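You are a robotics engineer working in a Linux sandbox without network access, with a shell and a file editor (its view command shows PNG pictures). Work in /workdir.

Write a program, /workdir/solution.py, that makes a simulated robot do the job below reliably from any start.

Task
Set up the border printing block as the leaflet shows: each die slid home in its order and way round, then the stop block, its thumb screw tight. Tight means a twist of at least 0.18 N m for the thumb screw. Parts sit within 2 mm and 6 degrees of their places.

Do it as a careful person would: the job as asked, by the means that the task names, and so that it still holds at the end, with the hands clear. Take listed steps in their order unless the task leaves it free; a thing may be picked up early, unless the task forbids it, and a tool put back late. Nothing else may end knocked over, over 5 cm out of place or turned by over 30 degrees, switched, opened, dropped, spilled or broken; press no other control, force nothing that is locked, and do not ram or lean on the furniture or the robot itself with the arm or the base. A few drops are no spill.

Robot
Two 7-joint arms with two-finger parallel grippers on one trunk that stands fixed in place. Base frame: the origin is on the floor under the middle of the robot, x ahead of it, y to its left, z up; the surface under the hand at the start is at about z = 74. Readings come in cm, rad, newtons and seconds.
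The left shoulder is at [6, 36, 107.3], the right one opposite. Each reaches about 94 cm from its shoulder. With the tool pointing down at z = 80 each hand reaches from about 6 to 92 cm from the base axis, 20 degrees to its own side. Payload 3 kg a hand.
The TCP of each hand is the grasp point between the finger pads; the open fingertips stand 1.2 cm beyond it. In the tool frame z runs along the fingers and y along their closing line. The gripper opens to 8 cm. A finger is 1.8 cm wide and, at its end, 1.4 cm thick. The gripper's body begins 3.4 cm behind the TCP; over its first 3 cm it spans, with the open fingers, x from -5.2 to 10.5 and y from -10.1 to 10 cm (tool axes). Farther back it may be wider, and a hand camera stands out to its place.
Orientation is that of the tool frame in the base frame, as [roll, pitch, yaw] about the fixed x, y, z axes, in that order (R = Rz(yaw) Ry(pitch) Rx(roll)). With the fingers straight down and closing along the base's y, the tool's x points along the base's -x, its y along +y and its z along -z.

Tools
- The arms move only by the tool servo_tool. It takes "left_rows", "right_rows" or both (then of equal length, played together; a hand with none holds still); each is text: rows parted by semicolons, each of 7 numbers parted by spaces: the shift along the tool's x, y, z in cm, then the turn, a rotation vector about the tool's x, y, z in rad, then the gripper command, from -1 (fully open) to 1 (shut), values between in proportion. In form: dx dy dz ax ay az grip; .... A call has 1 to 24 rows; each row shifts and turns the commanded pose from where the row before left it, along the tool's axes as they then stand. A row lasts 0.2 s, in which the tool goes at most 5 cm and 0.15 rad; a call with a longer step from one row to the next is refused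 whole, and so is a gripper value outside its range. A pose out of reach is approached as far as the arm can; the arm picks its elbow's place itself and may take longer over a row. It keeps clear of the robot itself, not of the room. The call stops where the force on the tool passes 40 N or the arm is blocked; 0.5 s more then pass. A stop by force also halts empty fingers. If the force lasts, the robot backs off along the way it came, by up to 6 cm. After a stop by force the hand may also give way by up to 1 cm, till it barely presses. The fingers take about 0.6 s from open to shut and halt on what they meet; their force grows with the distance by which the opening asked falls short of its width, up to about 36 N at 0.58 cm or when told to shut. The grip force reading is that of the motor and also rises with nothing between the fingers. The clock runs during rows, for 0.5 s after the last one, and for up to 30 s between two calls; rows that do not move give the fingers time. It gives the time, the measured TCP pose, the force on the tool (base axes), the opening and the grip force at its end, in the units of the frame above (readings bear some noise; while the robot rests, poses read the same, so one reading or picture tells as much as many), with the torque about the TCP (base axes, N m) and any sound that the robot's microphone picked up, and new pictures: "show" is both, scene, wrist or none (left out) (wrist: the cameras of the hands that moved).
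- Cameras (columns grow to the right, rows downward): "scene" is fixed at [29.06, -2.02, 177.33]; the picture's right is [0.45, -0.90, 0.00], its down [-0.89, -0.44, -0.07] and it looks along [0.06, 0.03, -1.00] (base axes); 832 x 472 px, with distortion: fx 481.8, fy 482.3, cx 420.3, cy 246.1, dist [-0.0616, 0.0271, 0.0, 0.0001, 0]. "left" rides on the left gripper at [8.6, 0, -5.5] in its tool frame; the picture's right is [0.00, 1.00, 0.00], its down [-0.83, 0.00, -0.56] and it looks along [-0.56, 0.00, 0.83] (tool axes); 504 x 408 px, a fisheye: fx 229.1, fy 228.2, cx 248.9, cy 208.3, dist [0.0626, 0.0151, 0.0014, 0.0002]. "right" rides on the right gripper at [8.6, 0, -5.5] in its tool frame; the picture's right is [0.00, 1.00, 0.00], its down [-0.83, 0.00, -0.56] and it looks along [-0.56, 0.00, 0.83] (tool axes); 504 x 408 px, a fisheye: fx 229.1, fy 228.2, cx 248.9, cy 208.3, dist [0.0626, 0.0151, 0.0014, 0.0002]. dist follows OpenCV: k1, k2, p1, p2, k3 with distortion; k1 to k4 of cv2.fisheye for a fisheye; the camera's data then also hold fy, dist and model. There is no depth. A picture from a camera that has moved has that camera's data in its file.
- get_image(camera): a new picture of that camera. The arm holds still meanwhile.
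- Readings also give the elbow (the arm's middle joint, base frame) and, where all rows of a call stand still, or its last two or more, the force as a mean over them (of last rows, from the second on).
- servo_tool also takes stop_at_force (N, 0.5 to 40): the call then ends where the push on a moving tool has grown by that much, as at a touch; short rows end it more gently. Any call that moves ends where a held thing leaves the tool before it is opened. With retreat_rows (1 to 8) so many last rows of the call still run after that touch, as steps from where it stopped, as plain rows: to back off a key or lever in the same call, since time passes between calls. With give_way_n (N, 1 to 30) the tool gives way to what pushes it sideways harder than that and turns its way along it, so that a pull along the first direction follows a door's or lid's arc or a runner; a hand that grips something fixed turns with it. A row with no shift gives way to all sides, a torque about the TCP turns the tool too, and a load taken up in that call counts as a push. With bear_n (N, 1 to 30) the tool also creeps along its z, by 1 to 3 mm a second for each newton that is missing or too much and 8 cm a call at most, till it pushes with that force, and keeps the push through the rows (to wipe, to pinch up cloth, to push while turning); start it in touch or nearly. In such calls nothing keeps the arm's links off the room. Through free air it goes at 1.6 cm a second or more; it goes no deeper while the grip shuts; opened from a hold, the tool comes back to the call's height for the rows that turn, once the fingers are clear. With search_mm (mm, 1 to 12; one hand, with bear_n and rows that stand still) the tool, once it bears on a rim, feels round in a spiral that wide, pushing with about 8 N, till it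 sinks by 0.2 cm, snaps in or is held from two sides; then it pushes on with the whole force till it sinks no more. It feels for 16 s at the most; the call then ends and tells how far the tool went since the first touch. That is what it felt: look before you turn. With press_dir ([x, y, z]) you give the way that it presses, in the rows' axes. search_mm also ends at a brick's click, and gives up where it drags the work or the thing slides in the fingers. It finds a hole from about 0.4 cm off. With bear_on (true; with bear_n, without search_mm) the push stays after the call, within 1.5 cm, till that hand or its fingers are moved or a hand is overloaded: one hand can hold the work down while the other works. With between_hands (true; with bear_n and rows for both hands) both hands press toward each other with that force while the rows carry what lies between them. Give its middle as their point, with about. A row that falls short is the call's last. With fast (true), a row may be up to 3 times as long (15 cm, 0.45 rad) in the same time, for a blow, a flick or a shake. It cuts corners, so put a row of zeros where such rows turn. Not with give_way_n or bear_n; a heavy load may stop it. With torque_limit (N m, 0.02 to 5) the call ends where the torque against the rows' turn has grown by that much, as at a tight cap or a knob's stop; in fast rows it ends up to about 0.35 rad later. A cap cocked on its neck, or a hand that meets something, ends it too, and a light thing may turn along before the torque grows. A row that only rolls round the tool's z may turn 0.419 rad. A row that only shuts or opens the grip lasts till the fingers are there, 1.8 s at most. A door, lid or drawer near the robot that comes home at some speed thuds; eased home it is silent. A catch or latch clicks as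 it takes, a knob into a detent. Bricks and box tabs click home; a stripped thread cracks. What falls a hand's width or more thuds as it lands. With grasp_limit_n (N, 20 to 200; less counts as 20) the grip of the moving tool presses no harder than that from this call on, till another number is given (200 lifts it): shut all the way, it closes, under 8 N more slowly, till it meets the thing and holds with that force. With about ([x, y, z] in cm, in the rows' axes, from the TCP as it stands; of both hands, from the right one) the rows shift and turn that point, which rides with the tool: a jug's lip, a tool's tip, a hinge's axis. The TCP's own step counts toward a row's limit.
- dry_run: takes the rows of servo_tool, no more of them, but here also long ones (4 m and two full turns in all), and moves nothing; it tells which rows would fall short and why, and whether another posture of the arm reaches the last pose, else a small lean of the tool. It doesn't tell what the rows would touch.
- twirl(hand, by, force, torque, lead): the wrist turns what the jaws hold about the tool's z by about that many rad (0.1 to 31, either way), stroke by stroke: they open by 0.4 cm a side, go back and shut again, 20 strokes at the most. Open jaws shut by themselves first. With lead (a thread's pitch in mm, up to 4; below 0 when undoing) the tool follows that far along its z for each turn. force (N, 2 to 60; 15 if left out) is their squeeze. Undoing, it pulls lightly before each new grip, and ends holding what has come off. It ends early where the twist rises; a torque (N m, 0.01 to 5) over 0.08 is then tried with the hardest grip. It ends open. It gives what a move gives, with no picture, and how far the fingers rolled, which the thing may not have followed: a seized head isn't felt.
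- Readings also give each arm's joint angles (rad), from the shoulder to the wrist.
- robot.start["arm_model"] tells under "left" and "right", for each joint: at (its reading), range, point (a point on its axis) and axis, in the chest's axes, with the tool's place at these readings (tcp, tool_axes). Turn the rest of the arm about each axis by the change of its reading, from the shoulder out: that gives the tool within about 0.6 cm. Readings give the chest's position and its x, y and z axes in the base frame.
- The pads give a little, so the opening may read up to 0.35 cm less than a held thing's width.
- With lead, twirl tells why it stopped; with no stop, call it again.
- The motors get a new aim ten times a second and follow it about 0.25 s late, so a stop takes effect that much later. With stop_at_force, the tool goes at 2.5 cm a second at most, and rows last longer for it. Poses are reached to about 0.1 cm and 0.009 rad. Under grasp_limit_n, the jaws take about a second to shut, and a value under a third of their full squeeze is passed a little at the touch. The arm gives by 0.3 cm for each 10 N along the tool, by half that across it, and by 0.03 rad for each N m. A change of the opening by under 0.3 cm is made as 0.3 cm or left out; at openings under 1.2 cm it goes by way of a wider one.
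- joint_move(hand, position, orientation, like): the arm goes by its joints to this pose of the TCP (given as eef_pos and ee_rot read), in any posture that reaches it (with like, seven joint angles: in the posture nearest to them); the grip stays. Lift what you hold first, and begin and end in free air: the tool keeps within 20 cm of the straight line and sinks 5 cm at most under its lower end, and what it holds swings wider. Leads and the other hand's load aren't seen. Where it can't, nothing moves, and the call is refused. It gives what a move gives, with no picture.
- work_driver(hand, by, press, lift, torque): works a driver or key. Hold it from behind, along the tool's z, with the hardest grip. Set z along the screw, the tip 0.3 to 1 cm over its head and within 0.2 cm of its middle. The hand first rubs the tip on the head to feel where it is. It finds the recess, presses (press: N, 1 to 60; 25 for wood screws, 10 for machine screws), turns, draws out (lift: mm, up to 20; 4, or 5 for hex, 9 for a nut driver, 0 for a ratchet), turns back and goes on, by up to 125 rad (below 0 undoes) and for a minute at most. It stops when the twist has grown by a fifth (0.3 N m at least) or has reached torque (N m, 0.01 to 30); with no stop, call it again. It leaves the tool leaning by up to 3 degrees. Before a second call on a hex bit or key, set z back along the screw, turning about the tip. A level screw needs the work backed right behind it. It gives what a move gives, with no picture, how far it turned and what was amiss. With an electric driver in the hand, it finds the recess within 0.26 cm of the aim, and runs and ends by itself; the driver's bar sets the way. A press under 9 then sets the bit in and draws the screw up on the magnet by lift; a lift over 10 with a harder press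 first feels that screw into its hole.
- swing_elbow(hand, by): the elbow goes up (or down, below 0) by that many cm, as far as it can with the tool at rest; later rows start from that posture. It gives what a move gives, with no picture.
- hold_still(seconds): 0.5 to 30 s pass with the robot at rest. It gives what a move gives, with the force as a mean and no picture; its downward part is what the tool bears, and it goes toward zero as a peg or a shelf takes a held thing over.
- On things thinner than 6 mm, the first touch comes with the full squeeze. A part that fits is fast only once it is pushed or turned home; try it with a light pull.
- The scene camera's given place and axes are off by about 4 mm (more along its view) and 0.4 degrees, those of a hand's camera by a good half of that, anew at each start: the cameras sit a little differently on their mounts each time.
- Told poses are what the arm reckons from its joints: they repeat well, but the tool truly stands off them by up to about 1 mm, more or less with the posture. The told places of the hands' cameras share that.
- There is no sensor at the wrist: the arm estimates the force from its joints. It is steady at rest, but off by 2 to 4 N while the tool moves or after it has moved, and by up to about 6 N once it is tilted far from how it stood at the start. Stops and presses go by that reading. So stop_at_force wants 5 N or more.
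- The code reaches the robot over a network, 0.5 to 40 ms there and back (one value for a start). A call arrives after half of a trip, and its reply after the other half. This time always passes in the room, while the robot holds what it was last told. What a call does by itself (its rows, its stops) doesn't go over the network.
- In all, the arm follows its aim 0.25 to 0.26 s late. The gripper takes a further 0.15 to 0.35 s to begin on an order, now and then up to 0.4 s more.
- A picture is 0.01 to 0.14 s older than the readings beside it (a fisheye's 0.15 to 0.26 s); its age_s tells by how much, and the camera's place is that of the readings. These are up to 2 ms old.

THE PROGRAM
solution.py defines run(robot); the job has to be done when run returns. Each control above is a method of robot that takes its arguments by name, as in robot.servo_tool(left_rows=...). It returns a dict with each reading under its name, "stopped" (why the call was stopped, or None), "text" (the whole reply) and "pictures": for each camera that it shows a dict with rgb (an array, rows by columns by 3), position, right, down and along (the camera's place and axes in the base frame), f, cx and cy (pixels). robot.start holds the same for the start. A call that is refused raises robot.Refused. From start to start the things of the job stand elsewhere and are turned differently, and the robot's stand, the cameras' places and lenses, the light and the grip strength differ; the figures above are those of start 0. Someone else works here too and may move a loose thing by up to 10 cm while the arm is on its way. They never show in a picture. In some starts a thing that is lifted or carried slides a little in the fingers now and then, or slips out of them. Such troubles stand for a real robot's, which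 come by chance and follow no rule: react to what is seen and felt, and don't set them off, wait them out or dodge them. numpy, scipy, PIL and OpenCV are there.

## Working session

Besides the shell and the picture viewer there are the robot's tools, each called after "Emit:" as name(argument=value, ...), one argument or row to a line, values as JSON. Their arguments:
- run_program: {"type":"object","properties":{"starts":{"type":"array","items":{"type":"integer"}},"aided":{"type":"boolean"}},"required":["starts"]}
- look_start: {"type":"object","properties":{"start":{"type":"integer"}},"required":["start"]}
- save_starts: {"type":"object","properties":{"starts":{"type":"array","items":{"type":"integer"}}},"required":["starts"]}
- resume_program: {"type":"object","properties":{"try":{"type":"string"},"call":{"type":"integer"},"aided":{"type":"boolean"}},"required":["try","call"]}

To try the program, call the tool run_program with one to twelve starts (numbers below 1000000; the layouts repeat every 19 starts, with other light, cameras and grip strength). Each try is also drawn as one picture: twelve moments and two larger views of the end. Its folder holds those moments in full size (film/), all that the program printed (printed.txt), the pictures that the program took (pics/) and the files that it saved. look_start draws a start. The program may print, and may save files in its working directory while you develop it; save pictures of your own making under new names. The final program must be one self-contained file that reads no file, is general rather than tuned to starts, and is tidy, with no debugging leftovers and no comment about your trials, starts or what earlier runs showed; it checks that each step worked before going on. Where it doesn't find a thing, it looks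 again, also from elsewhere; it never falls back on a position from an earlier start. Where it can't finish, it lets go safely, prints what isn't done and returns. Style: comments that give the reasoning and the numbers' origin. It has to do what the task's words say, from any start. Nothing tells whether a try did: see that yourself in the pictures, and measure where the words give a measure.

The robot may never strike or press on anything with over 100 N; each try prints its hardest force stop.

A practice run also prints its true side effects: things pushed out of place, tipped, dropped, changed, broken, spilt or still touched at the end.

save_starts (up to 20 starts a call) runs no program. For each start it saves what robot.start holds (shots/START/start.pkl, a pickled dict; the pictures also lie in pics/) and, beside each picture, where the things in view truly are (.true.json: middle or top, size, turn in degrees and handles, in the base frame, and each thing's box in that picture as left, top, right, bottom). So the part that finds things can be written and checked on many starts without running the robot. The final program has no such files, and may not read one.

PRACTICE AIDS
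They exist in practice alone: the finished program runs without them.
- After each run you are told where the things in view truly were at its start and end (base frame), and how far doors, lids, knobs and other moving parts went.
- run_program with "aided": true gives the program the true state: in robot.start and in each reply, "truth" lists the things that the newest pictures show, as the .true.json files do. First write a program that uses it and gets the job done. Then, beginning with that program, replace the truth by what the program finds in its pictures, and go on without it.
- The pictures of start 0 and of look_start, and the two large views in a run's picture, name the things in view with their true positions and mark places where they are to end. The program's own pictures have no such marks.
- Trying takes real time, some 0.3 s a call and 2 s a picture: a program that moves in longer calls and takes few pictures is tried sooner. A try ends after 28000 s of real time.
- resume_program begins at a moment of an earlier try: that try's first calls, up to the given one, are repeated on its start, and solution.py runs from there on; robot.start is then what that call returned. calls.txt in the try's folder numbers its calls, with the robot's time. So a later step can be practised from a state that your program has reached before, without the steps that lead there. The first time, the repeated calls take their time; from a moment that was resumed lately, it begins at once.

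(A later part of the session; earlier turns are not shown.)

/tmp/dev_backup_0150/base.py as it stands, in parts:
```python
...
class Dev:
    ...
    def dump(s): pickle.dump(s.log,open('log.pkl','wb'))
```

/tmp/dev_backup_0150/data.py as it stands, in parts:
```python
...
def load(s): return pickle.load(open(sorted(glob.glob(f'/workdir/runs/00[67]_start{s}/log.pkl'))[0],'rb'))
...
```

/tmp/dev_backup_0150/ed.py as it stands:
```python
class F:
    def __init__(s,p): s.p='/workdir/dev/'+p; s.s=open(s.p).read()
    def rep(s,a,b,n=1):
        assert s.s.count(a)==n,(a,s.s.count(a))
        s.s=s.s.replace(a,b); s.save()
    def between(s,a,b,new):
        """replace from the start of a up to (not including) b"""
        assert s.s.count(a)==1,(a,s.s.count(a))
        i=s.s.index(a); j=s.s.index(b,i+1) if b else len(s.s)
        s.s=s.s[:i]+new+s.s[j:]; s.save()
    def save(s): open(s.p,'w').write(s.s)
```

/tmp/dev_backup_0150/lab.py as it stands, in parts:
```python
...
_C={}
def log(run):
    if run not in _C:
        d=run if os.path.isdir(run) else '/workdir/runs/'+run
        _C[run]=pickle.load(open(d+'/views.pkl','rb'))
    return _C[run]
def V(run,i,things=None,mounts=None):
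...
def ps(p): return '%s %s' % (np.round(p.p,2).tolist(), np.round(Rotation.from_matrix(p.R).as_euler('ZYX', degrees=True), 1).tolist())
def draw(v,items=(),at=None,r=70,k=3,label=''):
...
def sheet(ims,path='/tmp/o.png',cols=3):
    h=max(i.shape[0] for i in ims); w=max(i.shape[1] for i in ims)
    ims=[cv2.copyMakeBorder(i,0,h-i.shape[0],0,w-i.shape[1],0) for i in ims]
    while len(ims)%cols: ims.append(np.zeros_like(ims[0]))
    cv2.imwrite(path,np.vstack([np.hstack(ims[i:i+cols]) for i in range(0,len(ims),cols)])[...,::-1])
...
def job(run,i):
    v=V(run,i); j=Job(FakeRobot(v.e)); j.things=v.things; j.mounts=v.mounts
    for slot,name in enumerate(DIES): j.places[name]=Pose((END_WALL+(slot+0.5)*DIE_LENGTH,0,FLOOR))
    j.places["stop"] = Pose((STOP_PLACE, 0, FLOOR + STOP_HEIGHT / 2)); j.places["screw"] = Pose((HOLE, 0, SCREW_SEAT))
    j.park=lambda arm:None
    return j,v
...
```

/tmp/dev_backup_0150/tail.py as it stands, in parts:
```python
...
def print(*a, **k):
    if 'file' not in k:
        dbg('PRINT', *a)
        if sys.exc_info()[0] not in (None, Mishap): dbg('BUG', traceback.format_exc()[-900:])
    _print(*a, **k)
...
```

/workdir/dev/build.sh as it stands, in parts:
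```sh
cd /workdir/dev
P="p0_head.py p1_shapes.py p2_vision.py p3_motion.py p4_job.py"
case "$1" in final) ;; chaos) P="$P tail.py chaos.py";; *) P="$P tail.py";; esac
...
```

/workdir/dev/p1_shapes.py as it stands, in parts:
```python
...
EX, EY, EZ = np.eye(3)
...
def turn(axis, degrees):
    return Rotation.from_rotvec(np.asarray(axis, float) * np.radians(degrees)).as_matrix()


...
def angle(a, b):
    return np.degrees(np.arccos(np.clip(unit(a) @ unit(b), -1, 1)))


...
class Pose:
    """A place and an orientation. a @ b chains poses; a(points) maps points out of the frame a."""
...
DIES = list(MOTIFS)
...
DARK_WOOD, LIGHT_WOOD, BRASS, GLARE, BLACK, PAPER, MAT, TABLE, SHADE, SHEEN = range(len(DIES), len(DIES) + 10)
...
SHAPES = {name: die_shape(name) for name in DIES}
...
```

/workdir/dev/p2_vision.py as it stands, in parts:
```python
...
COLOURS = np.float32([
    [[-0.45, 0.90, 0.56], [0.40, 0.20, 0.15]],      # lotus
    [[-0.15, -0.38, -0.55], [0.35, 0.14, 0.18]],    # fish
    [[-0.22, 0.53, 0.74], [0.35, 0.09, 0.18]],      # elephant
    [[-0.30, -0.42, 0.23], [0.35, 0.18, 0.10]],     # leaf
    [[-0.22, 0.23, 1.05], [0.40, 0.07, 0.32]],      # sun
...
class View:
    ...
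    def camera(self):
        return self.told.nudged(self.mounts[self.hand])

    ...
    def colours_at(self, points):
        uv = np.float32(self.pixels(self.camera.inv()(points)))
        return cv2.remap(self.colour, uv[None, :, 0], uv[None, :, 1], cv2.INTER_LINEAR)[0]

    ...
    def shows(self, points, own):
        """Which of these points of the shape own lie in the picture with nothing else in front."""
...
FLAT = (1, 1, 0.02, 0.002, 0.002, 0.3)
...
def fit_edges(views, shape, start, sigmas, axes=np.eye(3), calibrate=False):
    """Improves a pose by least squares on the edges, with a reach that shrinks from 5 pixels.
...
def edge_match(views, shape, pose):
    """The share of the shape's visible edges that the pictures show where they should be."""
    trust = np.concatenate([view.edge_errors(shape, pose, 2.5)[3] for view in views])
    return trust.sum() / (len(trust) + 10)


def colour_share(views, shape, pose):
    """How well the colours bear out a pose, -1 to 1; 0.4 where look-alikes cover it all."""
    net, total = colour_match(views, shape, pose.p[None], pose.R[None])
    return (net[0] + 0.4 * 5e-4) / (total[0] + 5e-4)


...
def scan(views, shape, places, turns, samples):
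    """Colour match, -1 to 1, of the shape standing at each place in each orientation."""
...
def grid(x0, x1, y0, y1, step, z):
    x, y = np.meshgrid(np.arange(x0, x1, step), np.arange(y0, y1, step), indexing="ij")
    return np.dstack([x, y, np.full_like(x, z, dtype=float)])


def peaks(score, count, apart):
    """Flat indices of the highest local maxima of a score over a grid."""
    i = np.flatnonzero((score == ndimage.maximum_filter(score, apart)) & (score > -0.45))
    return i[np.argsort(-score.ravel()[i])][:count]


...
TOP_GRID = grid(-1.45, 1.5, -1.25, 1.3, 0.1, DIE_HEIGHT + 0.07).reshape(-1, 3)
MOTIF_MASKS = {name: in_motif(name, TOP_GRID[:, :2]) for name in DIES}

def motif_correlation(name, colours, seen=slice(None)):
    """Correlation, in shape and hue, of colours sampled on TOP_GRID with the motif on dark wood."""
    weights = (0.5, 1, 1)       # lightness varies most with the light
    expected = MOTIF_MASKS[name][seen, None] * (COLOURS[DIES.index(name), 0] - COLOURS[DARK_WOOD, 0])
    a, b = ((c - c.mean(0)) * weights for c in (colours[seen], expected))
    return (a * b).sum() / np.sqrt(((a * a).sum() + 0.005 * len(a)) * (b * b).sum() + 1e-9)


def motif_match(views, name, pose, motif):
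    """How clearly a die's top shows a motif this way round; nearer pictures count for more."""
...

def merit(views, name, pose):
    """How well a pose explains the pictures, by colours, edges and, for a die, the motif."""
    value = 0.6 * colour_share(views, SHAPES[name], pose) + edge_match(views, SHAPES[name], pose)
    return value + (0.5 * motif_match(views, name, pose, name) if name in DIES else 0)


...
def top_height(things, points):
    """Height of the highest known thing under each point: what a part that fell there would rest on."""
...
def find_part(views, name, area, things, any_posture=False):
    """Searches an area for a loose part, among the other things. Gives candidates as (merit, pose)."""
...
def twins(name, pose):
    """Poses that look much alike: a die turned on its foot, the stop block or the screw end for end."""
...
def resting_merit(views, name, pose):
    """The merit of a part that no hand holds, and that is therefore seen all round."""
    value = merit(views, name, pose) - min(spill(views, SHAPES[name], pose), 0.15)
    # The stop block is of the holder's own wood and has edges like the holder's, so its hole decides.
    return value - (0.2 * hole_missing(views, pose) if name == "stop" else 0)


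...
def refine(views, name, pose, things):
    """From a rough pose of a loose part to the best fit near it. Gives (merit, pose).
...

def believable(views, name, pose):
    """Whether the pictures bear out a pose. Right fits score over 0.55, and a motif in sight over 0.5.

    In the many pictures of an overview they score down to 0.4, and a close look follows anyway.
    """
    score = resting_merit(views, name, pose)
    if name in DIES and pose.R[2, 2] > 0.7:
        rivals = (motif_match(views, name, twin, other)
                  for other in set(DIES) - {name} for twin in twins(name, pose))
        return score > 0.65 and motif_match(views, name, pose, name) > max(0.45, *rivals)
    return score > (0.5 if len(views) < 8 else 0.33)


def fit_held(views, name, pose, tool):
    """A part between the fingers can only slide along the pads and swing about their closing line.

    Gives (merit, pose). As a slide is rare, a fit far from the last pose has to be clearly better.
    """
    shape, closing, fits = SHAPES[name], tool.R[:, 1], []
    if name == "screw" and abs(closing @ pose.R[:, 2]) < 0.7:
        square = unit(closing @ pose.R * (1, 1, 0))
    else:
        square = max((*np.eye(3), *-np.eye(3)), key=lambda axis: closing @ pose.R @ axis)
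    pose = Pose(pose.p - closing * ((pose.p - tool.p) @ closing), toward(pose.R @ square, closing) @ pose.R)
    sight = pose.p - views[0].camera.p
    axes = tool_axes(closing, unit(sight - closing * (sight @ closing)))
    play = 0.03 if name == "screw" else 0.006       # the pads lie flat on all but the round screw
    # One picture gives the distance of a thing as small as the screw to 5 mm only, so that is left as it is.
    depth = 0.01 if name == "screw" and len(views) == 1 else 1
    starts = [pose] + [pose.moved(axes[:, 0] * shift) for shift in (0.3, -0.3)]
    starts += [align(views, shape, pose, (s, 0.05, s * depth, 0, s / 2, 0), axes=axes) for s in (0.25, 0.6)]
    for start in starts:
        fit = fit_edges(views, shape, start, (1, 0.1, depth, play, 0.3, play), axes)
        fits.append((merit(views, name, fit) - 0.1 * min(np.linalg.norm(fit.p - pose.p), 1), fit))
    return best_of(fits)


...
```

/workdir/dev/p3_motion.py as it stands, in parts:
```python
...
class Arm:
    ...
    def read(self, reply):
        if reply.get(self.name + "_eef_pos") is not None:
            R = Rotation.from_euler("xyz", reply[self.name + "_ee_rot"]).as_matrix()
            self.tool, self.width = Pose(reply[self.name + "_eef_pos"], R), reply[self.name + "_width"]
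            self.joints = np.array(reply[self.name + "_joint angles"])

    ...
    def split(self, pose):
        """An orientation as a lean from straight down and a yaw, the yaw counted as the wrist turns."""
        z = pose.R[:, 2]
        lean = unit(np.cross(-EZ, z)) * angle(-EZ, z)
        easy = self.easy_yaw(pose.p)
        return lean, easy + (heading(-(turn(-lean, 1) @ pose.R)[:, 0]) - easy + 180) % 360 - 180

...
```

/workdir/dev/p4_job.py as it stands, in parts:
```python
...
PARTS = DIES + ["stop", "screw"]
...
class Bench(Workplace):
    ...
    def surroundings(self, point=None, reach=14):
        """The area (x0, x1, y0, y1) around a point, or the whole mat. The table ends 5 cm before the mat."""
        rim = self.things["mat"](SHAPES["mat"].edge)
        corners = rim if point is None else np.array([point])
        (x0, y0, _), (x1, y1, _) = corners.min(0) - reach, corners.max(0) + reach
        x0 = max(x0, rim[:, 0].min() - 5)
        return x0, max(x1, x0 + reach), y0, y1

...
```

```bash
cd /workdir; python - <<'E'
import glob,cv2,numpy as np
ims=[]
for c in (168,187,191,195,199,205,213,217,222,246,272,281):
    f=glob.glob(f'runs/028_start82/pics/{c:03d}_*.png')
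    f=[x for x in f if 'scene' not in x][0]
    im=cv2.imread(f); im=cv2.resize(im[20:340,50:450],None,fx=0.8,fy=0.8,interpolation=cv2.INTER_AREA); cv2.putText(im,f.split('/')[-1],(5,20),0,0.6,(255,255,255),2); ims.append(im)
cv2.imwrite('/tmp/o.png',np.vstack([np.hstack(ims[i:i+4]) for i in (0,4,8)]))
E
awk -F'[][ ]' '$2>=200 && $2<=320' runs/029_start82/dev.txt | grep -v JOINTS | cut -c1-150
```

```text
[200 403] check_grasp v45 [-0.06, -0.02, 2.49] [0.1, 0.6, -179.9] m 0.68 e 0.33 fish ERR [0.02, -0.03, -0.04] yaw 57.0 tilt 0 (0.8s)
[202 406] STOPPED servo_tool stopped in row 8 (right hand): the held thing left the tool; the commanded pose is now the [[0.0, 0.2, -1.2], 4.58, [-0.2
[202 406] PRINT Trouble: the fish slipped out
[203 407] recover  (0.0s)
[204 407] plan fish right direct True cost 0.0 open 5.2 tool [50.06, 5.34, 77.37] [14.5, -0.7, -180.0] (0.0s)
[208 410] track v46 True fish [48.7, 7.17, 74.8] [27.7, -0.0, 0.0] ERR [0.0, -0.03, -0.0] yaw 27.0 tilt 0 1.27 (0.8s)
[209 410] plan fish right direct True cost 0.2 open 5.2 tool [48.7, 7.17, 77.35] [27.7, -0.0, -180.0] (0.0s)
[212 414] track v47 True fish [48.69, 7.17, 74.8] [27.5, -0.0, -0.0] ERR [-0.01, -0.03, -0.0] yaw 27.0 tilt 0 1.22 (1.2s)
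[213 414] plan fish right direct True cost 0.2 open 5.2 tool [48.69, 7.17, 77.35] [27.5, -0.0, 180.0] (0.0s)
[216 423] grip fish 2.75 at [48.64, 7.18, 77.39] (0.0s)
[218 426] check_grasp v48 [0.07, 0.0, 2.5] [0.1, 0.9, 179.8] m 1.15 e 0.30 fish ERR [-0.04, -0.01, -0.04] yaw 27.0 tilt 0 (0.6s)
[221 431] check_grasp v49 [0.06, 0.01, 2.48] [0.1, -0.2, 179.9] m 1.17 e 0.33 fish ERR [-0.04, -0.07, 0.08] yaw -90.0 tilt 1 (0.5s)
[221 431] track_holder v49 holder [59.61, 1.25, 74.8] [-90.5, 0.0, -0.0] ERR [0.01, -0.03, -0.01] yaw -90.0 tilt 0 c 0.85 e 0.41 (0.2s)
[223 434] check_grasp v50 [0.05, 0.01, 2.51] [0.0, -0.2, 179.9] m 1.17 e 0.32 fish ERR [-0.04, -0.08, 0.04] yaw -91.0 tilt 0 (0.7s)
[223 434] track_holder v50 holder [59.61, 1.1, 74.81] [-90.4, 0.0, 0.0] ERR [0.01, -0.17, -0.0] yaw -90.0 tilt 0 c 0.76 e 0.38 (0.2s)
[229 446] grip fish 2.75 at [59.53, -7.12, 78.98] (0.0s)
[230 446] check_grasp v51 [0.08, -0.02, 2.66] [0.1, 0.6, 179.9] m 1.16 e 0.32 fish ERR [-0.05, -0.08, 0.02] yaw -91.0 tilt 0 (0.5s)
[230 446] track_holder v51 holder [59.62, 1.1, 74.8] [-90.4, 0.0, -0.0] ERR [0.02, -0.17, -0.01] yaw -90.0 tilt 0 c 0.80 e 0.32 (0.2s)
[234 454] check_grasp v52 [0.09, 0.01, 2.65] [0.0, 0.7, 179.9] m 1.16 e 0.30 fish ERR [0.03, -0.08, -0.0] yaw -91.0 tilt 0 (0.7s)
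[234 454] track_holder v52 holder [59.64, 1.14, 74.8] [-90.2, 0.0, 0.0] ERR [0.04, -0.13, -0.01] yaw -90.0 tilt 0 c 0.80 e 0.35 (0.6s)
[237 461] check_grasp v53 [0.05, 0.0, 2.69] [0.0, 0.9, -180.0] m 1.13 e 0.28 fish ERR [-0.01, -0.07, -0.04] yaw -91.0 tilt 0 (0.6s)
[237 461] track_holder v53 holder [59.66, 1.2, 74.8] [-90.1, 0.1, 0.0] ERR [-0.04, -0.08, -0.01] yaw -90.0 tilt 0 c 0.75 e 0.40 (0.6s)
[240 467] check_grasp v54 [0.06, -0.02, 2.64] [0.1, 0.3, 179.9] m 1.05 e 0.24 fish ERR [-0.0, -0.11, 0.02] yaw -91.0 tilt 0 (0.5s)
[240 467] track_holder v54 holder [59.68, 1.24, 74.8] [-90.3, 0.1, 0.0] ERR [-0.02, -0.03, -0.01] yaw -90.0 tilt 0 c 0.67 e 0.36 (0.5s)
[248 480] track_holder v55 holder [59.66, 1.46, 74.82] [-90.5, 0.1, -0.0] ERR [-0.04, -0.02, 0.01] yaw -90.0 tilt 0 c 0.77 e 0.44 (1.0s)
[248 480] track v55 True fish [59.71, 7.31, 76.25] [-90.9, 0.1, -0.0] ERR [0.01, 0.01, 0.05] yaw -91.0 tilt 0 1.06 (2.0s)
[248 480] inspect fish [-0.04, -0.0, 0.02] 0.4 (2.0s)
[263 504] track_holder v56 holder [59.79, 1.38, 74.79] [-90.2, 0.0, -0.2] ERR [0.09, -0.09, -0.02] yaw -90.0 tilt 0 c 0.76 e 0.40 (3.5s)
[263 504] spot v56 elephant unknown (28.7s)
[263 504] spot v56 leaf [50.04, -1.69, 74.8] [17.6, -0.0, 0.0] ERR [0.04, -0.09, 0.0] yaw 18.0 tilt 0 1.33 (9.1s)
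[263 504] spot v56 sun [40.52, 29.85, 74.8] [77.0, -0.0, -0.0] ERR [0.02, -0.05, -0.04] yaw -103.0 tilt 0 1.18 (9.7s)
[263 504] spot v56 stop [61.78, -17.98, 75.55] [89.5, 0.1, -0.1] ERR [0.08, -0.08, 0.05] yaw 90.0 tilt 0 0.71 (3.6s)
[263 504] spot v56 screw [39.49, -4.13, 76.07] [31.3, 90.0, 1.4] ERR [0.09, -0.03, -0.03] yaw -70.0 tilt 88 0.90 (5.5s)
[263 504] spot v56 elephant unknown (44.8s)
[271 541] spot v64 elephant unknown (24.3s)
[279 570] spot v66 elephant unknown (24.0s)
[289 606] spot v68 elephant unknown (18.8s)
[297 631] spot v70 elephant [48.6, -27.85, 74.79] [135.4, 0.0, -0.1] ERR [-0.1, 0.05, -0.01] yaw 135.0 tilt 0 1.22 (1.8s)
[297 631] search  (174.5s)
[298 631] plan elephant right direct True cost 0.0 open 5.2 tool [48.6, -27.85, 77.34] [135.4, 0.0, 179.9] (0.0s)
[302 637] track v72 True elephant [48.69, -27.92, 74.8] [134.7, -0.0, 0.0] ERR [-0.01, -0.02, -0.0] yaw 135.0 tilt 0 1.02 (1.0s)
[303 637] plan elephant right direct True cost 0.0 open 5.2 tool [48.69, -27.92, 77.35] [134.7, -0.0, -180.0] (0.0s)
[306 641] track v73 True elephant [48.72, -27.93, 74.79] [134.8, -0.0, -0.0] ERR [0.02, -0.03, -0.01] yaw 135.0 tilt 0 1.07 (1.4s)
[307 641] plan elephant right direct True cost 0.0 open 5.2 tool [48.72, -27.93, 77.34] [134.8, -0.0, 180.0] (0.0s)
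[310 649] grip elephant 2.75 at [48.76, -27.96, 77.32] (0.0s)
[312 653] check_grasp v74 [0.06, 0.0, 2.63] [-0.1, -1.3, 179.9] m 1.15 e 0.37 elephant ERR [-0.04, 0.03, 0.03] yaw 135.0 tilt 0 (0.5s)
[315 658] check_grasp v75 [0.12, 0.01, 2.56] [-0.1, 0.3, 180.0] m 1.07 e 0.35 elephant ERR [-0.04, -0.07, 0.06] yaw -90.0 tilt 1 (0.5s)
[315 658] track_holder v75 holder [59.67, 1.4, 74.8] [-90.5, 0.1, 0.0] ERR [-0.03, -0.07, -0.01] yaw -90.0 tilt 0 c 0.85 e 0.40 (0.2s)
[317 661] check_grasp v76 [0.15, 0.0, 2.64] [-0.1, 1.4, 179.9] m 1.05 e 0.32 elephant ERR [0.04, -0.01, -0.05] yaw -90.0 tilt 1 (0.7s)
[317 661] track_holder v76 holder [59.7, 1.35, 74.8] [-90.5, 0.1, -0.0] ERR [-0.0, -0.13, -0.01] yaw -90.0 tilt 0 c 0.82 e 0.37 (0.3s)Traceback (most recent call last):
  File "<stdin>", line 5, in <module>
IndexError: list index out of range
```

View /tmp/o.png

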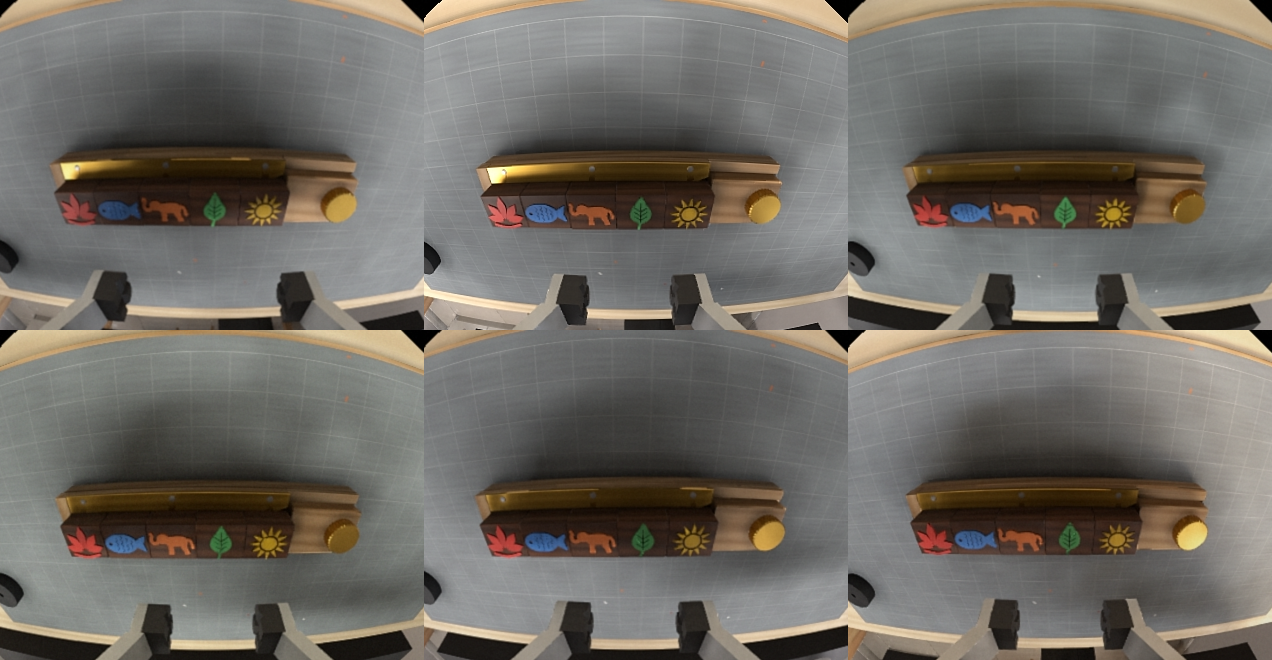

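```bash
cd /workdir/dev; cat lab.py; cat t10.py; grep -n "spot v0" ../runs/029_start82/dev.txt | cut -c1-140
```

```text
"""Offline helpers: rebuild logged views, draw overlays."""
import os; os.environ['OMP_NUM_THREADS']='1'
import pickle, glob
exec(''.join(open('/workdir/dev/%s.py' % n).read() for n in ('p0_head','p1_shapes','p2_vision','p3_motion','p4_job')))
_C={}
def log(run):
    if run not in _C:
        d=run if os.path.isdir(run) else '/workdir/runs/'+run
        _C[run]=pickle.load(open(d+'/views.pkl','rb'))
    return _C[run]
def V(run,i,things=None,mounts=None):
    e=log(run)[i]
    rgb=cv2.imdecode(e['rgb'],1)
    p,R=e['told']
    pic=dict(rgb=rgb,position=p,right=R[:,0],down=R[:,1],along=R[:,2],f=e['focal'][0],fy=e['focal'][1],cx=e['centre'][0],cy=e['centre'][1],dist=e['lens'][:-1][::-1])
    th=things if things is not None else {n:Pose(*a) for n,a in e['things'].items()}
    v=View(pic,e['hand'],[(hand_shape(round(float(w),1)),Pose(p,R)) for p,R,w in e['tools']],mounts if mounts is not None else dict(log(run)[-1]['mounts']),th)
    v.e=e
    return v
NM={'stop block':'stop','thumb screw':'screw','die holder':'holder','screw rest':'rest','grey project board':'mat','printing block leaflet':'leaflet'}
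def ps(p): return '%s %s' % (np.round(p.p,2).tolist(), np.round(Rotation.from_matrix(p.R).as_euler('ZYX', degrees=True), 1).tolist())
def draw(v,items=(),at=None,r=70,k=3,label=''):
    im=cv2.resize(np.uint8(v.rgb),None,fx=k,fy=k,interpolation=cv2.INTER_CUBIC)
    cols=[(0,255,0),(255,0,255),(0,255,255),(255,255,0),(255,0,0)]
    for j,(n,pose) in enumerate(items):
        pts,_=v.edges(SHAPES[n],pose)
        for u in (v.pixels(v.camera.inv()(pts))+0.5)*k-0.5:
            cv2.circle(im,tuple(int(round(c)) for c in u),1,cols[j%5],-1)
    if at is not None:
        u=v.pixels(v.camera.inv()(np.array([at],float)))[0]
        im=cv2.getRectSubPix(im,(2*r*k,2*r*k),(float(u[0]*k),float(u[1]*k)))
    cv2.putText(im,label,(4,16),0,0.5,(255,255,255),1)
    return im
def sheet(ims,path='/tmp/o.png',cols=3):
    h=max(i.shape[0] for i in ims); w=max(i.shape[1] for i in ims)
    ims=[cv2.copyMakeBorder(i,0,h-i.shape[0],0,w-i.shape[1],0) for i in ims]
    while len(ims)%cols: ims.append(np.zeros_like(ims[0]))
    cv2.imwrite(path,np.vstack([np.hstack(ims[i:i+cols]) for i in range(0,len(ims),cols)])[...,::-1])
class FakeRobot:
    Refused=RuntimeError
    def __init__(s,e):
        s.start={}
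        for h,(p,R,w) in zip(('left','right'),e['tools']):
            s.start.update({h+'_eef_pos':p,h+'_ee_rot':Rotation.from_matrix(R).as_euler('xyz'),h+'_width':w,h+'_joint angles':[0]*7})
    def dry_run(s,**k): return {}
def job(run,i):
    v=V(run,i); j=Job(FakeRobot(v.e)); j.things=v.things; j.mounts=v.mounts
    for slot,name in enumerate(DIES): j.places[name]=Pose((END_WALL+(slot+0.5)*DIE_LENGTH,0,FLOOR))
    j.places["stop"] = Pose((STOP_PLACE, 0, FLOOR + STOP_HEIGHT / 2)); j.places["screw"] = Pose((HOLE, 0, SCREW_SEAT))
    j.park=lambda arm:None
    return j,v
def err(v,name,p): return np.round(p(SHAPES[name].middle*(name!='screw'))-v.e['truth'][name]['centre'],2).tolist(), round(angle(p.R[:,2],EZ)), v.e['truth'][name]['tilt']
"""survey regression on logged overviews"""
import sys
exec(open('/workdir/dev/lab.py').read())
for run in sys.argv[1:]:
    L=log(run); k=next(i for i,e in enumerate(L) if 'lotus' in e['things'])
    j,_=job(run,k); truth={}
    for i in range(8): truth.update(L[i]['truth'])
    for n in PARTS: j.things.pop(n,None)
    views=[V(run,i,j.things) for i in range(8)]
    j.survey(views); out=[]
    for n in PARTS:
        if n not in j.things: out.append(n+' MISSING'); continue
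        p=j.things[n]; e=p(SHAPES[n].middle*(n!='screw'))-truth[n]['centre']
        dy=(heading(p.R[:,0])-truth[n]['yaw']+180)%360-180
        if n=='sun': dy=(dy+90)%180-90
        if np.abs(e).max()>0.35 or abs(angle(p.R[:,2],EZ)-truth[n]['tilt'])>6 or (n!='screw' and abs(dy)>6): out.append('%s %s tilt %.0f/%d dy %.0f'%(n,e.round(1),angle(p.R[:,2],EZ),truth[n]['tilt'],dy))
    print(run,out,flush=True)
10:[44 74] spot v0 lotus [50.71, -11.54, 74.8] [-47.5, 0.0, -0.0] ERR [0.11, -0.04, 0.0] yaw -47.0 tilt 0 1.20 (10.6s)
11:[44 74] spot v0 fish [66.02, 6.28, 74.81] [-103.2, 0.0, 0.0] ERR [0.12, -0.02, 0.01] yaw -103.0 tilt 0 1.31 (9.0s)
12:[44 74] spot v0 elephant unknown (39.6s)
13:[44 74] spot v0 leaf [50.1, -1.64, 74.81] [18.5, -0.1, 0.0] ERR [0.1, -0.05, 0.01] yaw 19.0 tilt 0 1.33 (11.1s)
14:[44 74] spot v0 sun [40.52, 29.85, 74.8] [76.6, -0.0, -0.0] ERR [0.01, -0.05, -0.05] yaw -103.0 tilt 0 1.17 (11.1s)
15:[44 74] spot v0 stop [61.78, -17.98, 75.54] [89.4, 0.0, -0.1] ERR [0.08, -0.08, 0.04] yaw 90.0 tilt 0 0.66 (13.5s)
16:[44 74] spot v0 screw [39.55, -4.11, 76.08] [31.1, 90.0, 0.8] ERR [0.05, -0.01, -0.02] yaw -60.0 tilt 90 0.90 (6.0s)
17:[44 74] spot v0 elephant unknown (52.4s)
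```

```bash
cd /workdir/dev; cat > /tmp/a.py <<'E'
exec(open('/workdir/dev/lab.py').read())
run='029_start82'
j,_=job(run,56)
j.things.pop('elephant',None)
views=[V(run,i,j.things) for i in range(56,64)]
true=Pose((48.7,-27.9,74.8),turn(EZ,135))
print('mat',ps(j.things['mat']), j.surroundings(reach=10))
s,p=refine(views,'elephant',true,j.things); print(s,ps(p),believable(views,'elephant',p),colour_share(views,SHAPES['elephant'],p),edge_match(views,SHAPES['elephant'],p),motif_match(views,'elephant',p,'elephant'))
shape=SHAPES['elephant']
places=grid(*j.surroundings(reach=10),0.7,0); places[...,2]=top_height(j.things,places)
rough=np.array([turn(EZ,y) for y in (0,90)])
score=scan(views,shape,places.reshape(-1,3),rough,100).max(1).reshape(places.shape[:2])
for i in peaks(score,12,7): print(places.reshape(-1,3)[i].round(1),score.ravel()[i].round(2))
d=np.linalg.norm(places[...,:2]-true.p[:2],axis=-1); print('at truth',score[d<1].max())
for s,p in find_part(views,'elephant',j.surroundings(reach=10),j.things): print(round(s,2),ps(p))
sheet([draw(v,[],true.p+1.4*EZ,r=30,k=4,label=str(i)) for i,v in enumerate(views)],cols=4)
E
python /tmp/a.py
```

```text
mat [56.29, 1.3, 74.73] [90.1, 0.1, 0.2] (np.float64(34.7436295620413), np.float64(82.83164018538847), np.float64(-42.72437581535784), np.float64(45.31701208526818))
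0.8188180336912443 [48.79, -27.94, 74.8] [134.7, -0.0, -0.1] False 0.19652946397561039 0.5299066299380474 0.3419874507356613
[ 48.7 -28.   74.8] 0.23
[58.5  4.2 76.2] -0.42
at truth 0.2317212558550029
0.82 [48.79, -27.94, 74.8] [134.7, -0.0, -0.1]
0.32 [60.44, 9.12, 74.69] [1.4, 13.9, 1.4]
```

View /tmp/o.png

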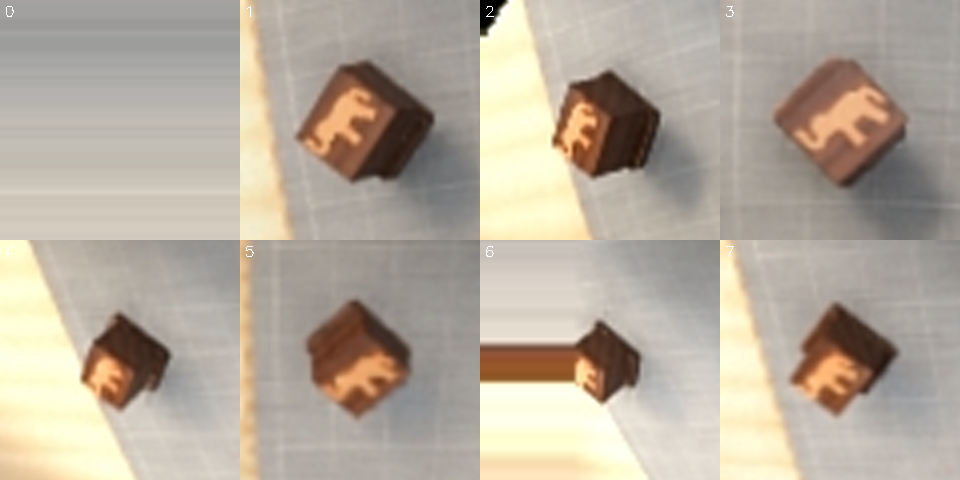

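```bash
cd /workdir/dev; grep -h "spot v0 .* unknown" ../runs/02[0-9]*/dev.txt | awk '{print $5}' | sort | uniq -c; grep -l "spot v0 .* unknown" ../runs/02[0-9]*/dev.txt | tr '\n' ' '; cat > t14.py <<'E'
"""motif measures on logged views at the true poses"""
import sys
exec(open('/workdir/dev/lab.py').read())
def samples(views,name,pose):
    out=[]; points=pose(TOP_GRID)
    for view in views:
        to_eye=view.camera.p-points.mean(0); seen=view.shows(points,SHAPES[name])
        if seen.mean()>0.5 and angle(to_eye,pose.R[:,2])<75:
            out.append((seen.mean()*(to_eye@pose.R[:,2])/np.linalg.norm(to_eye)**3,view.colours_at(points),seen))
    return out
res=[]
for d in sorted(glob.glob('/workdir/runs/02[2-9]_start*'))[int(sys.argv[1])::2]:
    try: L=log(d)
    except Exception: continue
    k=next((i for i,e in enumerate(L) if 'lotus' in e['things'] or 'fish' in e['things']),None)
    if k is None or not L[0]['truth']: continue
    j,_=job(d,k); truth={}
    for i in range(8): truth.update(L[i]['truth'])
    for n in PARTS: j.things.pop(n,None)
    sets=[(n,[V(d,i,j.things) for i in range(8)] if n==DIES[0] else None,truth.get(n)) for n in DIES]
    ov=sets[0][1]; sets=[(n,ov,t,'ov') for n,_,t in sets if t]
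    for i,e in enumerate(L):
        if i>14 and 'approach' in e['by'] and not e['holds']:
            v=V(d,i); near=[n for n in DIES if n in e['truth'] and np.linalg.norm(np.array(e['truth'][n]['centre'])-v.camera.p)<17]
            sets+=[(n,[v],e['truth'][n],i) for n in near]
    for n,views,t,tag in sets:
        if t['tilt']>3: continue
        pose=Pose(np.array(t['centre'])-1.4*EZ,turn(EZ,t['yaw']))
        if tag!='ov': views[0].things.pop(n,None)
        pose=fit_edges(views,SHAPES[n],pose,FLAT)
        res.append((d[-11:],n,tag,[samples(views,n,tw) for tw in twins(n,pose)],resting_merit(views,n,pose)))
    _C.clear()
pickle.dump(res,open('/tmp/mot%s.pkl'%sys.argv[1],'wb')); print(len(res))
E
(python t14.py 0 & python t14.py 1; wait)
```

```text
      2 elephant
      2 screw
../runs/025_start62/dev.txt ../runs/029_start82/dev.txt 373
411
```

```bash
cd /workdir/dev; cat > t15.py <<'E'
exec(open('/workdir/dev/lab.py').read())
res=pickle.load(open('/tmp/mot0.pkl','rb'))+pickle.load(open('/tmp/mot1.pkl','rb'))
def corr(contrast,mask,colours,seen):
    w=(0.5,1,1); exp=mask[seen,None]*contrast
    a,b=((c-c.mean(0))*w for c in (colours[seen],exp))
    return (a*b).sum()/np.sqrt(((a*a).sum()+0.005*len(a))*(b*b).sum()+1e-9)
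def old(m,c,s): return motif_correlation(m,c,s)
def washed(k):
    def f(m,c,s):
        con=COLOURS[DIES.index(m),0]-COLOURS[DARK_WOOD,0]
        return max(corr(con,MOTIF_MASKS[m],c,s),k*corr(con*(1,0,0),MOTIF_MASKS[m],c,s))
    return f
def half(k):
    def f(m,c,s):
        con=COLOURS[DIES.index(m),0]-COLOURS[DARK_WOOD,0]
        return max(corr(con*(1,h,h),MOTIF_MASKS[m],c,s) for h in (1,k))
    return f
def mm(f,m,S): return sum(w*f(m,c,s) for w,c,s in S)/(sum(w for w,_,_ in S)+1e-9)
for lab,f in (('old',old),('washed1',washed(1)),('washed.8',washed(.8)),('half.3',half(.3))):
    own=[];riv=[];tw=[];bad=[]
    for run,n,tag,S,mer in res:
        if not S[0]: continue
        o=mm(f,n,S[0]); r=max(mm(f,m,s) for m in DIES if m!=n for s in S); t=max(mm(f,n,s) for s in S[1:]) if n!='sun' else 0
        own.append(o);riv.append(r);tw.append(t)
        if o<max(0.5,r+0.08,t+0.03): bad.append((run,n,tag,round(o,2),round(r,2),round(t,2)))
    own,riv,tw=map(np.array,(own,riv,tw))
    print(lab,'own',np.percentile(own,[0,1,5,50]).round(2),'rival',np.percentile(riv,[50,95,99,100]).round(2),'margin',np.percentile(own-riv,[0,1,5,50]).round(2),'twin',np.percentile(own-tw,[0,1,5,50]).round(2),len(bad))
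    print('   ',[tuple(map(str,b)) for b in bad[:8]])
for run,n,tag,S,mer in res:
    if run=='029_start82' and n=='elephant':
        for w,c,s in S[0]:
            m=MOTIF_MASKS[n]; print(tag,round(w*1e3,2),c[m&s].mean(0).round(2),c[~m&s].mean(0).round(2),round(old(n,c,s),2))
E
python t15.py
```

```text
old own [0.35 0.46 0.59 0.74] rival [0.38 0.55 0.58 0.61] margin [0.03 0.15 0.2  0.35] twin [0.01 0.02 0.04 0.23] 20
    [('025_start60', 'leaf', '57', '0.73', '0.35', '0.72'), ('025_start62', 'leaf', 'ov', '0.69', '0.43', '0.66'), ('025_start64', 'leaf', 'ov', '0.75', '0.53', '0.74'), ('025_start64', 'lotus', '50', '0.44', '0.27', '0.3'), ('025_start64', 'elephant', '148', '0.46', '0.25', '0.2'), ('025_start64', 'elephant', '151', '0.41', '0.23', '0.2'), ('025_start64', 'lotus', '162', '0.43', '0.25', '0.29'), ('026_start60', 'leaf', '57', '0.75', '0.39', '0.72')]
washed1 own [0.39 0.48 0.59 0.74] rival [0.38 0.55 0.58 0.61] margin [0.11 0.15 0.19 0.35] twin [0.01 0.02 0.04 0.23] 19
    [('025_start60', 'leaf', '57', '0.73', '0.35', '0.72'), ('025_start62', 'leaf', 'ov', '0.69', '0.43', '0.66'), ('025_start64', 'leaf', 'ov', '0.75', '0.53', '0.74'), ('025_start64', 'lotus', '50', '0.44', '0.27', '0.3'), ('025_start64', 'elephant', '148', '0.46', '0.25', '0.2'), ('025_start64', 'elephant', '151', '0.41', '0.23', '0.2'), ('025_start64', 'lotus', '162', '0.43', '0.25', '0.29'), ('026_start60', 'leaf', '57', '0.75', '0.39', '0.72')]
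washed.8 own [0.39 0.46 0.59 0.74] rival [0.38 0.55 0.58 0.61] margin [0.1  0.15 0.2  0.35] twin [0.01 0.02 0.04 0.23] 20
    [('025_start60', 'leaf', '57', '0.73', '0.35', '0.72'), ('025_start62', 'leaf', 'ov', '0.69', '0.43', '0.66'), ('025_start64', 'leaf', 'ov', '0.75', '0.53', '0.74'), ('025_start64', 'lotus', '50', '0.44', '0.27', '0.3'), ('025_start64', 'elephant', '148', '0.46', '0.25', '0.2'), ('025_start64', 'elephant', '151', '0.41', '0.23', '0.2'), ('025_start64', 'lotus', '162', '0.43', '0.25', '0.29'), ('026_start60', 'leaf', '57', '0.75', '0.39', '0.72')]
half.3 own [0.39 0.48 0.59 0.74] rival [0.38 0.55 0.58 0.61] margin [0.11 0.15 0.2  0.35] twin [0.01 0.02 0.04 0.23] 20
    [('025_start60', 'leaf', '57', '0.73', '0.35', '0.72'), ('025_start62', 'leaf', 'ov', '0.69', '0.43', '0.66'), ('025_start64', 'leaf', 'ov', '0.75', '0.53', '0.74'), ('025_start64', 'lotus', '50', '0.44', '0.27', '0.3'), ('025_start64', 'elephant', '148', '0.46', '0.25', '0.2'), ('025_start64', 'elephant', '151', '0.41', '0.23', '0.2'), ('025_start64', 'lotus', '162', '0.43', '0.25', '0.29'), ('026_start60', 'leaf', '57', '0.75', '0.39', '0.72')]
ov 0.64 [0.   0.28 0.45] [-0.4   0.35  0.43] 0.34
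ov 0.26 [-0.08  0.31  0.52] [-0.48  0.39  0.56] 0.16
ov 0.95 [0.08 0.27 0.38] [-0.3   0.31  0.31] 0.54
ov 0.21 [-0.08  0.25  0.47] [-0.42  0.35  0.51] 0.13
ov 0.6 [-0.09  0.33  0.55] [-0.5   0.41  0.53] 0.28
ov 0.06 [-0.12  0.31  0.52] [-0.42  0.37  0.56] 0.16
ov 0.44 [-0.09  0.35  0.56] [-0.5   0.4   0.55] 0.29
73 4.37 [-0.14  0.53  0.89] [-0.84  0.54  0.75] 0.52
```

```bash
cd /workdir/dev; python - <<'E'
exec(open('/workdir/dev/ed.py').read())
f=F('p2_vision.py')
f.between('def motif_correlation(','def merit(','''def motif_correlation(name, colours, seen, hue):
    """Correlation of colours sampled on TOP_GRID with the motif on dark wood. hue: how much of it is left."""
    weights = (0.5, 1, 1)       # lightness varies most with the light
    contrast = (COLOURS[DIES.index(name), 0] - COLOURS[DARK_WOOD, 0]) * (1, hue, hue)
    a, b = ((c - c.mean(0)) * weights for c in (colours[seen], MOTIF_MASKS[name][seen, None] * contrast))
    return (a * b).sum() / np.sqrt(((a * a).sum() + 0.005 * len(a)) * (b * b).sum() + 1e-9)


def motif_match(views, name, pose, motif, hue=1):
    """How clearly a die's top shows a motif this way round; nearer pictures count for more."""
    points, total, weight = pose(TOP_GRID), 0, 1e-9
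    for view in views:
        to_eye = view.camera.p - points.mean(0)
        seen = view.shows(points, SHAPES[name])
        if seen.mean() > 0.5 and angle(to_eye, pose.R[:, 2]) < 75:
            w = seen.mean() * (to_eye @ pose.R[:, 2]) / np.linalg.norm(to_eye) ** 3
            total += w * motif_correlation(motif, view.colours_at(points), seen, hue)
            weight += w
    return total / weight


''')
f.between('def believable(','def fit_held(','''def shows_motif(views, name, pose):
    """Whether an upright die shows its own motif better than any other.

    In plain light the right motif scores over 0.45. The lamps' sheen pales it to 0.35 and takes out most
    of its hue; what is left is its shape, and by that alone it has to lead the others clearly.
    """
    for hue, least, lead in ((1, 0.45, 0), (0.3, 0.35, 0.08)):
        rival = max(motif_match(views, name, twin, other, hue)
                    for other in set(DIES) - {name} for twin in twins(name, pose))
        if motif_match(views, name, pose, name, hue) > max(least, rival + lead):
            return True
    return False


def believable(views, name, pose):
    """Whether the pictures bear out a pose. Right fits score over 0.55, and over 0.7 with a motif.

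    In the many pictures of an overview they score down to 0.4, and a close look follows anyway.
    """
    score = resting_merit(views, name, pose)
    if name in DIES and pose.R[2, 2] > 0.7:
        return score > 0.65 and shows_motif(views, name, pose)
    return score > (0.5 if len(views) < 8 else 0.33)


''')
E
cat > t15.py <<'E'
exec(open('/workdir/dev/lab.py').read())
res=pickle.load(open('/tmp/mot0.pkl','rb'))+pickle.load(open('/tmp/mot1.pkl','rb'))
def mm(m,S,h): return sum(w*motif_correlation(m,c,s,h) for w,c,s in S)/(sum(w for w,_,_ in S)+1e-9)
miss=[];false=[];worst=-9;n_=0
for run,n,tag,S,mer in res:
    if not S[0]: continue
    n_+=1
    T={h:{m:[mm(m,s,h) for s in S] for m in DIES} for h in (1,0.3)}
    def ok(m,k): return [T[h][m][k]>max(l,max(max(T[h][o]) for o in DIES if o!=m)+d) for h,l,d in ((1,.45,0),(.3,.35,.08))]
    a=ok(n,0)
    if not a[0] or mer<0.7: miss.append((run,n,str(tag),bool(a[0]),bool(a[1]),round(float(mer),2)))
    for m in DIES:
        if m!=n:
            worst=max(worst,max(T[.3][m])-max(T[.3][n]))
            if any(any(ok(m,k)) for k in range(4)): false.append((run,n,tag,m))
print(n_,'miss',miss);print('false',false,'worst lead of a wrong motif',worst)
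E
python t15.py; python t10.py 029_start82 025_start62; python - <<'E'
import glob,cv2,numpy as np
fs=sorted(f for f in glob.glob('/workdir/runs/028_start82/pics/*.png') if 'scene' not in f)
print(len(fs),[f.split('/')[-1] for f in fs[-16:]])
E
```

```text
581 miss [('025_start64', 'lotus', '50', False, True, 1.11), ('025_start64', 'elephant', '151', False, False, 0.84), ('025_start64', 'lotus', '162', False, True, 1.14), ('029_start82', 'elephant', 'ov', False, True, 0.81), ('024_start59', 'sun', '67', True, True, 0.58), ('024_start59', 'sun', '69', True, True, 0.63), ('026_start62', 'sun', '123', True, True, 0.61), ('026_start67', 'lotus', '69', False, True, 1.12), ('026_start71', 'fish', '89', True, True, 0.68), ('027_start72', 'elephant', '81', True, True, 0.65), ('027_start72', 'leaf', '81', True, False, 0.65)]
false [] worst lead of a wrong motif -0.0636529440334972
029_start82 []
025_start62 []
137 ['593_left.png', '598_right.png', '642_right.png', '646_left.png', '647_right.png', '649_left.png', '650_right.png', '652_left.png', '653_right.png', '655_left.png', '656_right.png', '663_left.png', '668_right.png', '693_right.png', '697_right.png', '702_right.png']
```

```bash
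cd /workdir/dev; cat > /tmp/b.py <<'E'
exec(open('/workdir/dev/lab.py').read())
import json
d='/workdir/runs/028_start82/pics/'
print(json.load(open(d+'642_right.json')).keys())
ims=[cv2.imread(d+n+'.png')[...,::-1][60:330,90:420].copy() for n in ('598_right','642_right','668_right','693_right')]
sheet(ims,cols=4)
E
python /tmp/b.py; grep -h "inspect screw" ../runs/02[4-9]*/dev.txt | cut -d' ' -f5-9 | tr '\n' ';'
```

```text
dict_keys(['position', 'right', 'down', 'along', 'f', 'cx', 'cy', 'fy', 'dist', 'model', 'age_s'])
[-0.01, -0.02, -0.09] 0.1 (0.9s);[0.04, 0.04, -0.13] 0.6 (1.1s);[-0.02, 0.02, -0.39] 0.4 (0.8s);[-0.0, -0.0, -0.26] 0.3 (0.8s);[-0.01, 0.01, -0.08] 0.3 (1.0s);[0.06, -0.01, 0.01] 1.2 (0.8s);[-0.02, 0.01, -0.27] 0.4 (0.6s);[0.06, 0.02, -0.01] 1.1 (0.9s);[-0.0, -0.02, -0.2] 0.2 (1.3s);[0.04, 0.03, 0.11] 0.8 (0.9s);[0.01, -0.04, -0.1] 0.1 (0.9s);[-0.0, -0.0, -0.13] 0.3 (0.8s);[0.06, 0.01, -0.23] 1.0 (0.9s);[0.06, 0.02, -0.07] 1.0 (0.8s);[0.07, -0.01, 0.13] 0.8 (0.9s);[-0.01, -0.0, -0.15] 0.3 (0.7s);[0.05, 0.02, -0.15] 0.8 (0.9s);[0.04, 0.04, -0.1] 0.3 (0.6s);[-0.03, 0.04, -0.45] 0.8 (0.8s);[0.0, -0.01, -0.23] 0.0 (0.9s);[-0.01, -0.01, -0.05] 0.2 (0.9s);[0.05, 0.02, -0.13] 0.5 (0.9s);[-0.0, -0.01, -0.21] 0.3 (0.9s);
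```

View /tmp/o.png

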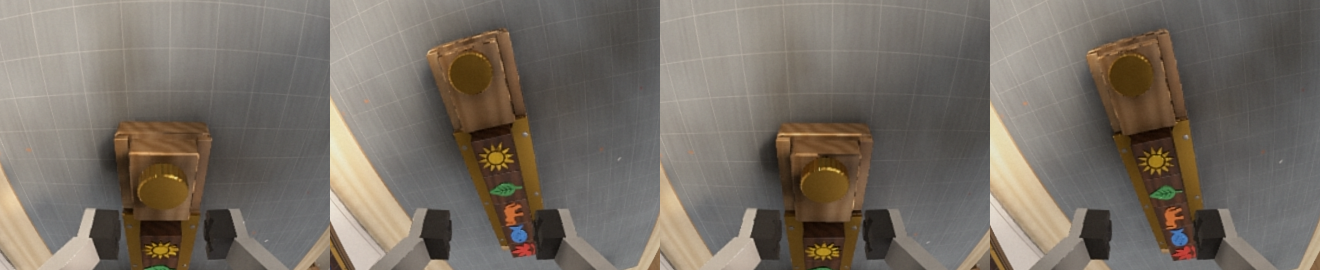

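```bash
cd /workdir; grep -h "check_all" runs/02[3-9]*/dev.txt | sed 's/.*screw //' | cut -d' ' -f1-4 | tr '\n' ';'; echo; grep -n "def check_all" -A22 dev/p4_job.py; grep -n "def is_home" -A10 dev/p4_job.py
```

```text
[0.05, -0.0, -0.04] 0.7;[0.07, 0.05, -0.08] 1.2;[0.03, 0.01, -0.01] 1.0;[0.09, 0.0, -0.08] 1.4;[0.05, 0.01, -0.04] 0.8;[0.08, -0.01, -0.07] 2.6;[0.05, -0.0, -0.03] 1.0;[0.07, 0.01, -0.06] 0.1;[0.04, -0.02, -0.06] 1.0;[0.05, 0.01, -0.05] 1.4;[0.07, -0.0, -0.04] 1.2;[0.06, 0.01, -0.06] 1.1;[0.07, 0.0, -0.09] 1.0;[0.07, 0.02, -0.01] 2.0;[0.06, 0.0, -0.07] 1.8;[0.07, -0.01, -0.04] 1.3;[0.07, 0.02, -0.08] 1.1;[0.06, 0.04, -0.1] 0.9;[0.06, 0.01, -0.07] 1.2;[0.07, 0.02, -0.04] 0.4;[0.07, 0.02, -0.11] 0.7;[0.07, 0.02, -0.07] 1.0;
817:    def check_all(self):
818-        """A last look at the whole block, from both sides."""
819-        point, along = self.things["holder"].p, heading(self.things["holder"].R[:, 0])
820-        views = [self.look_at(point, 11, list(along + yaw + np.array([0, 30, -30, 60, -60]))) for yaw in (90, -90)]
821-        self.track_holder(views)
822-        for name in filter(self.seated, self.places):
823-            score, self.things[name] = fit_seated(views, name, [self.things[name]])
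824-            if score < 0.4:
825-                del self.things[name]
826-
827-    def run(self):
828-        """A part that has fallen may need three goes to be stood upright again, hence as many as 15."""
829-        if self.persist(self.prepare, lambda: True, 3):
830-            if all(self.persist(lambda: self.fit(name), lambda: self.is_home(name), 15) for name in self.places):
831-                self.persist(self.check_all, lambda: all(map(self.is_home, self.places)), 2)
832-            else:
833-                self.persist(self.recover, lambda: True, 1)
834-        self.persist(self.withdraw, lambda: True, 2)
835-        undone = [name for name in PARTS if name not in self.places or not self.is_home(name)]
836-        print("Not in place or not tight: " + ", ".join(undone) if undone else "The block is set up.")
837-
838-
839-def run(robot):
523:    def is_home(self, name):
524-        """The task allows 2 mm and 6 degrees. A picture tells the screw's height to 2 mm at best."""
525-        if not self.seated(name):
526-            return False
527-        shift, turned = self.misfit(name)
528-        if name == "screw":
529-            return self.tight and np.abs(shift[:2]).max() < 0.2 and shift[2] < 0.3 and turned < 6
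530-        return np.abs(shift).max() < 0.2 and turned < 6
531-
532-    def sight(self, arm, pushed=0):
533-        """Measures the held part and the holder in one picture, so that the camera's errors cancel."""
```

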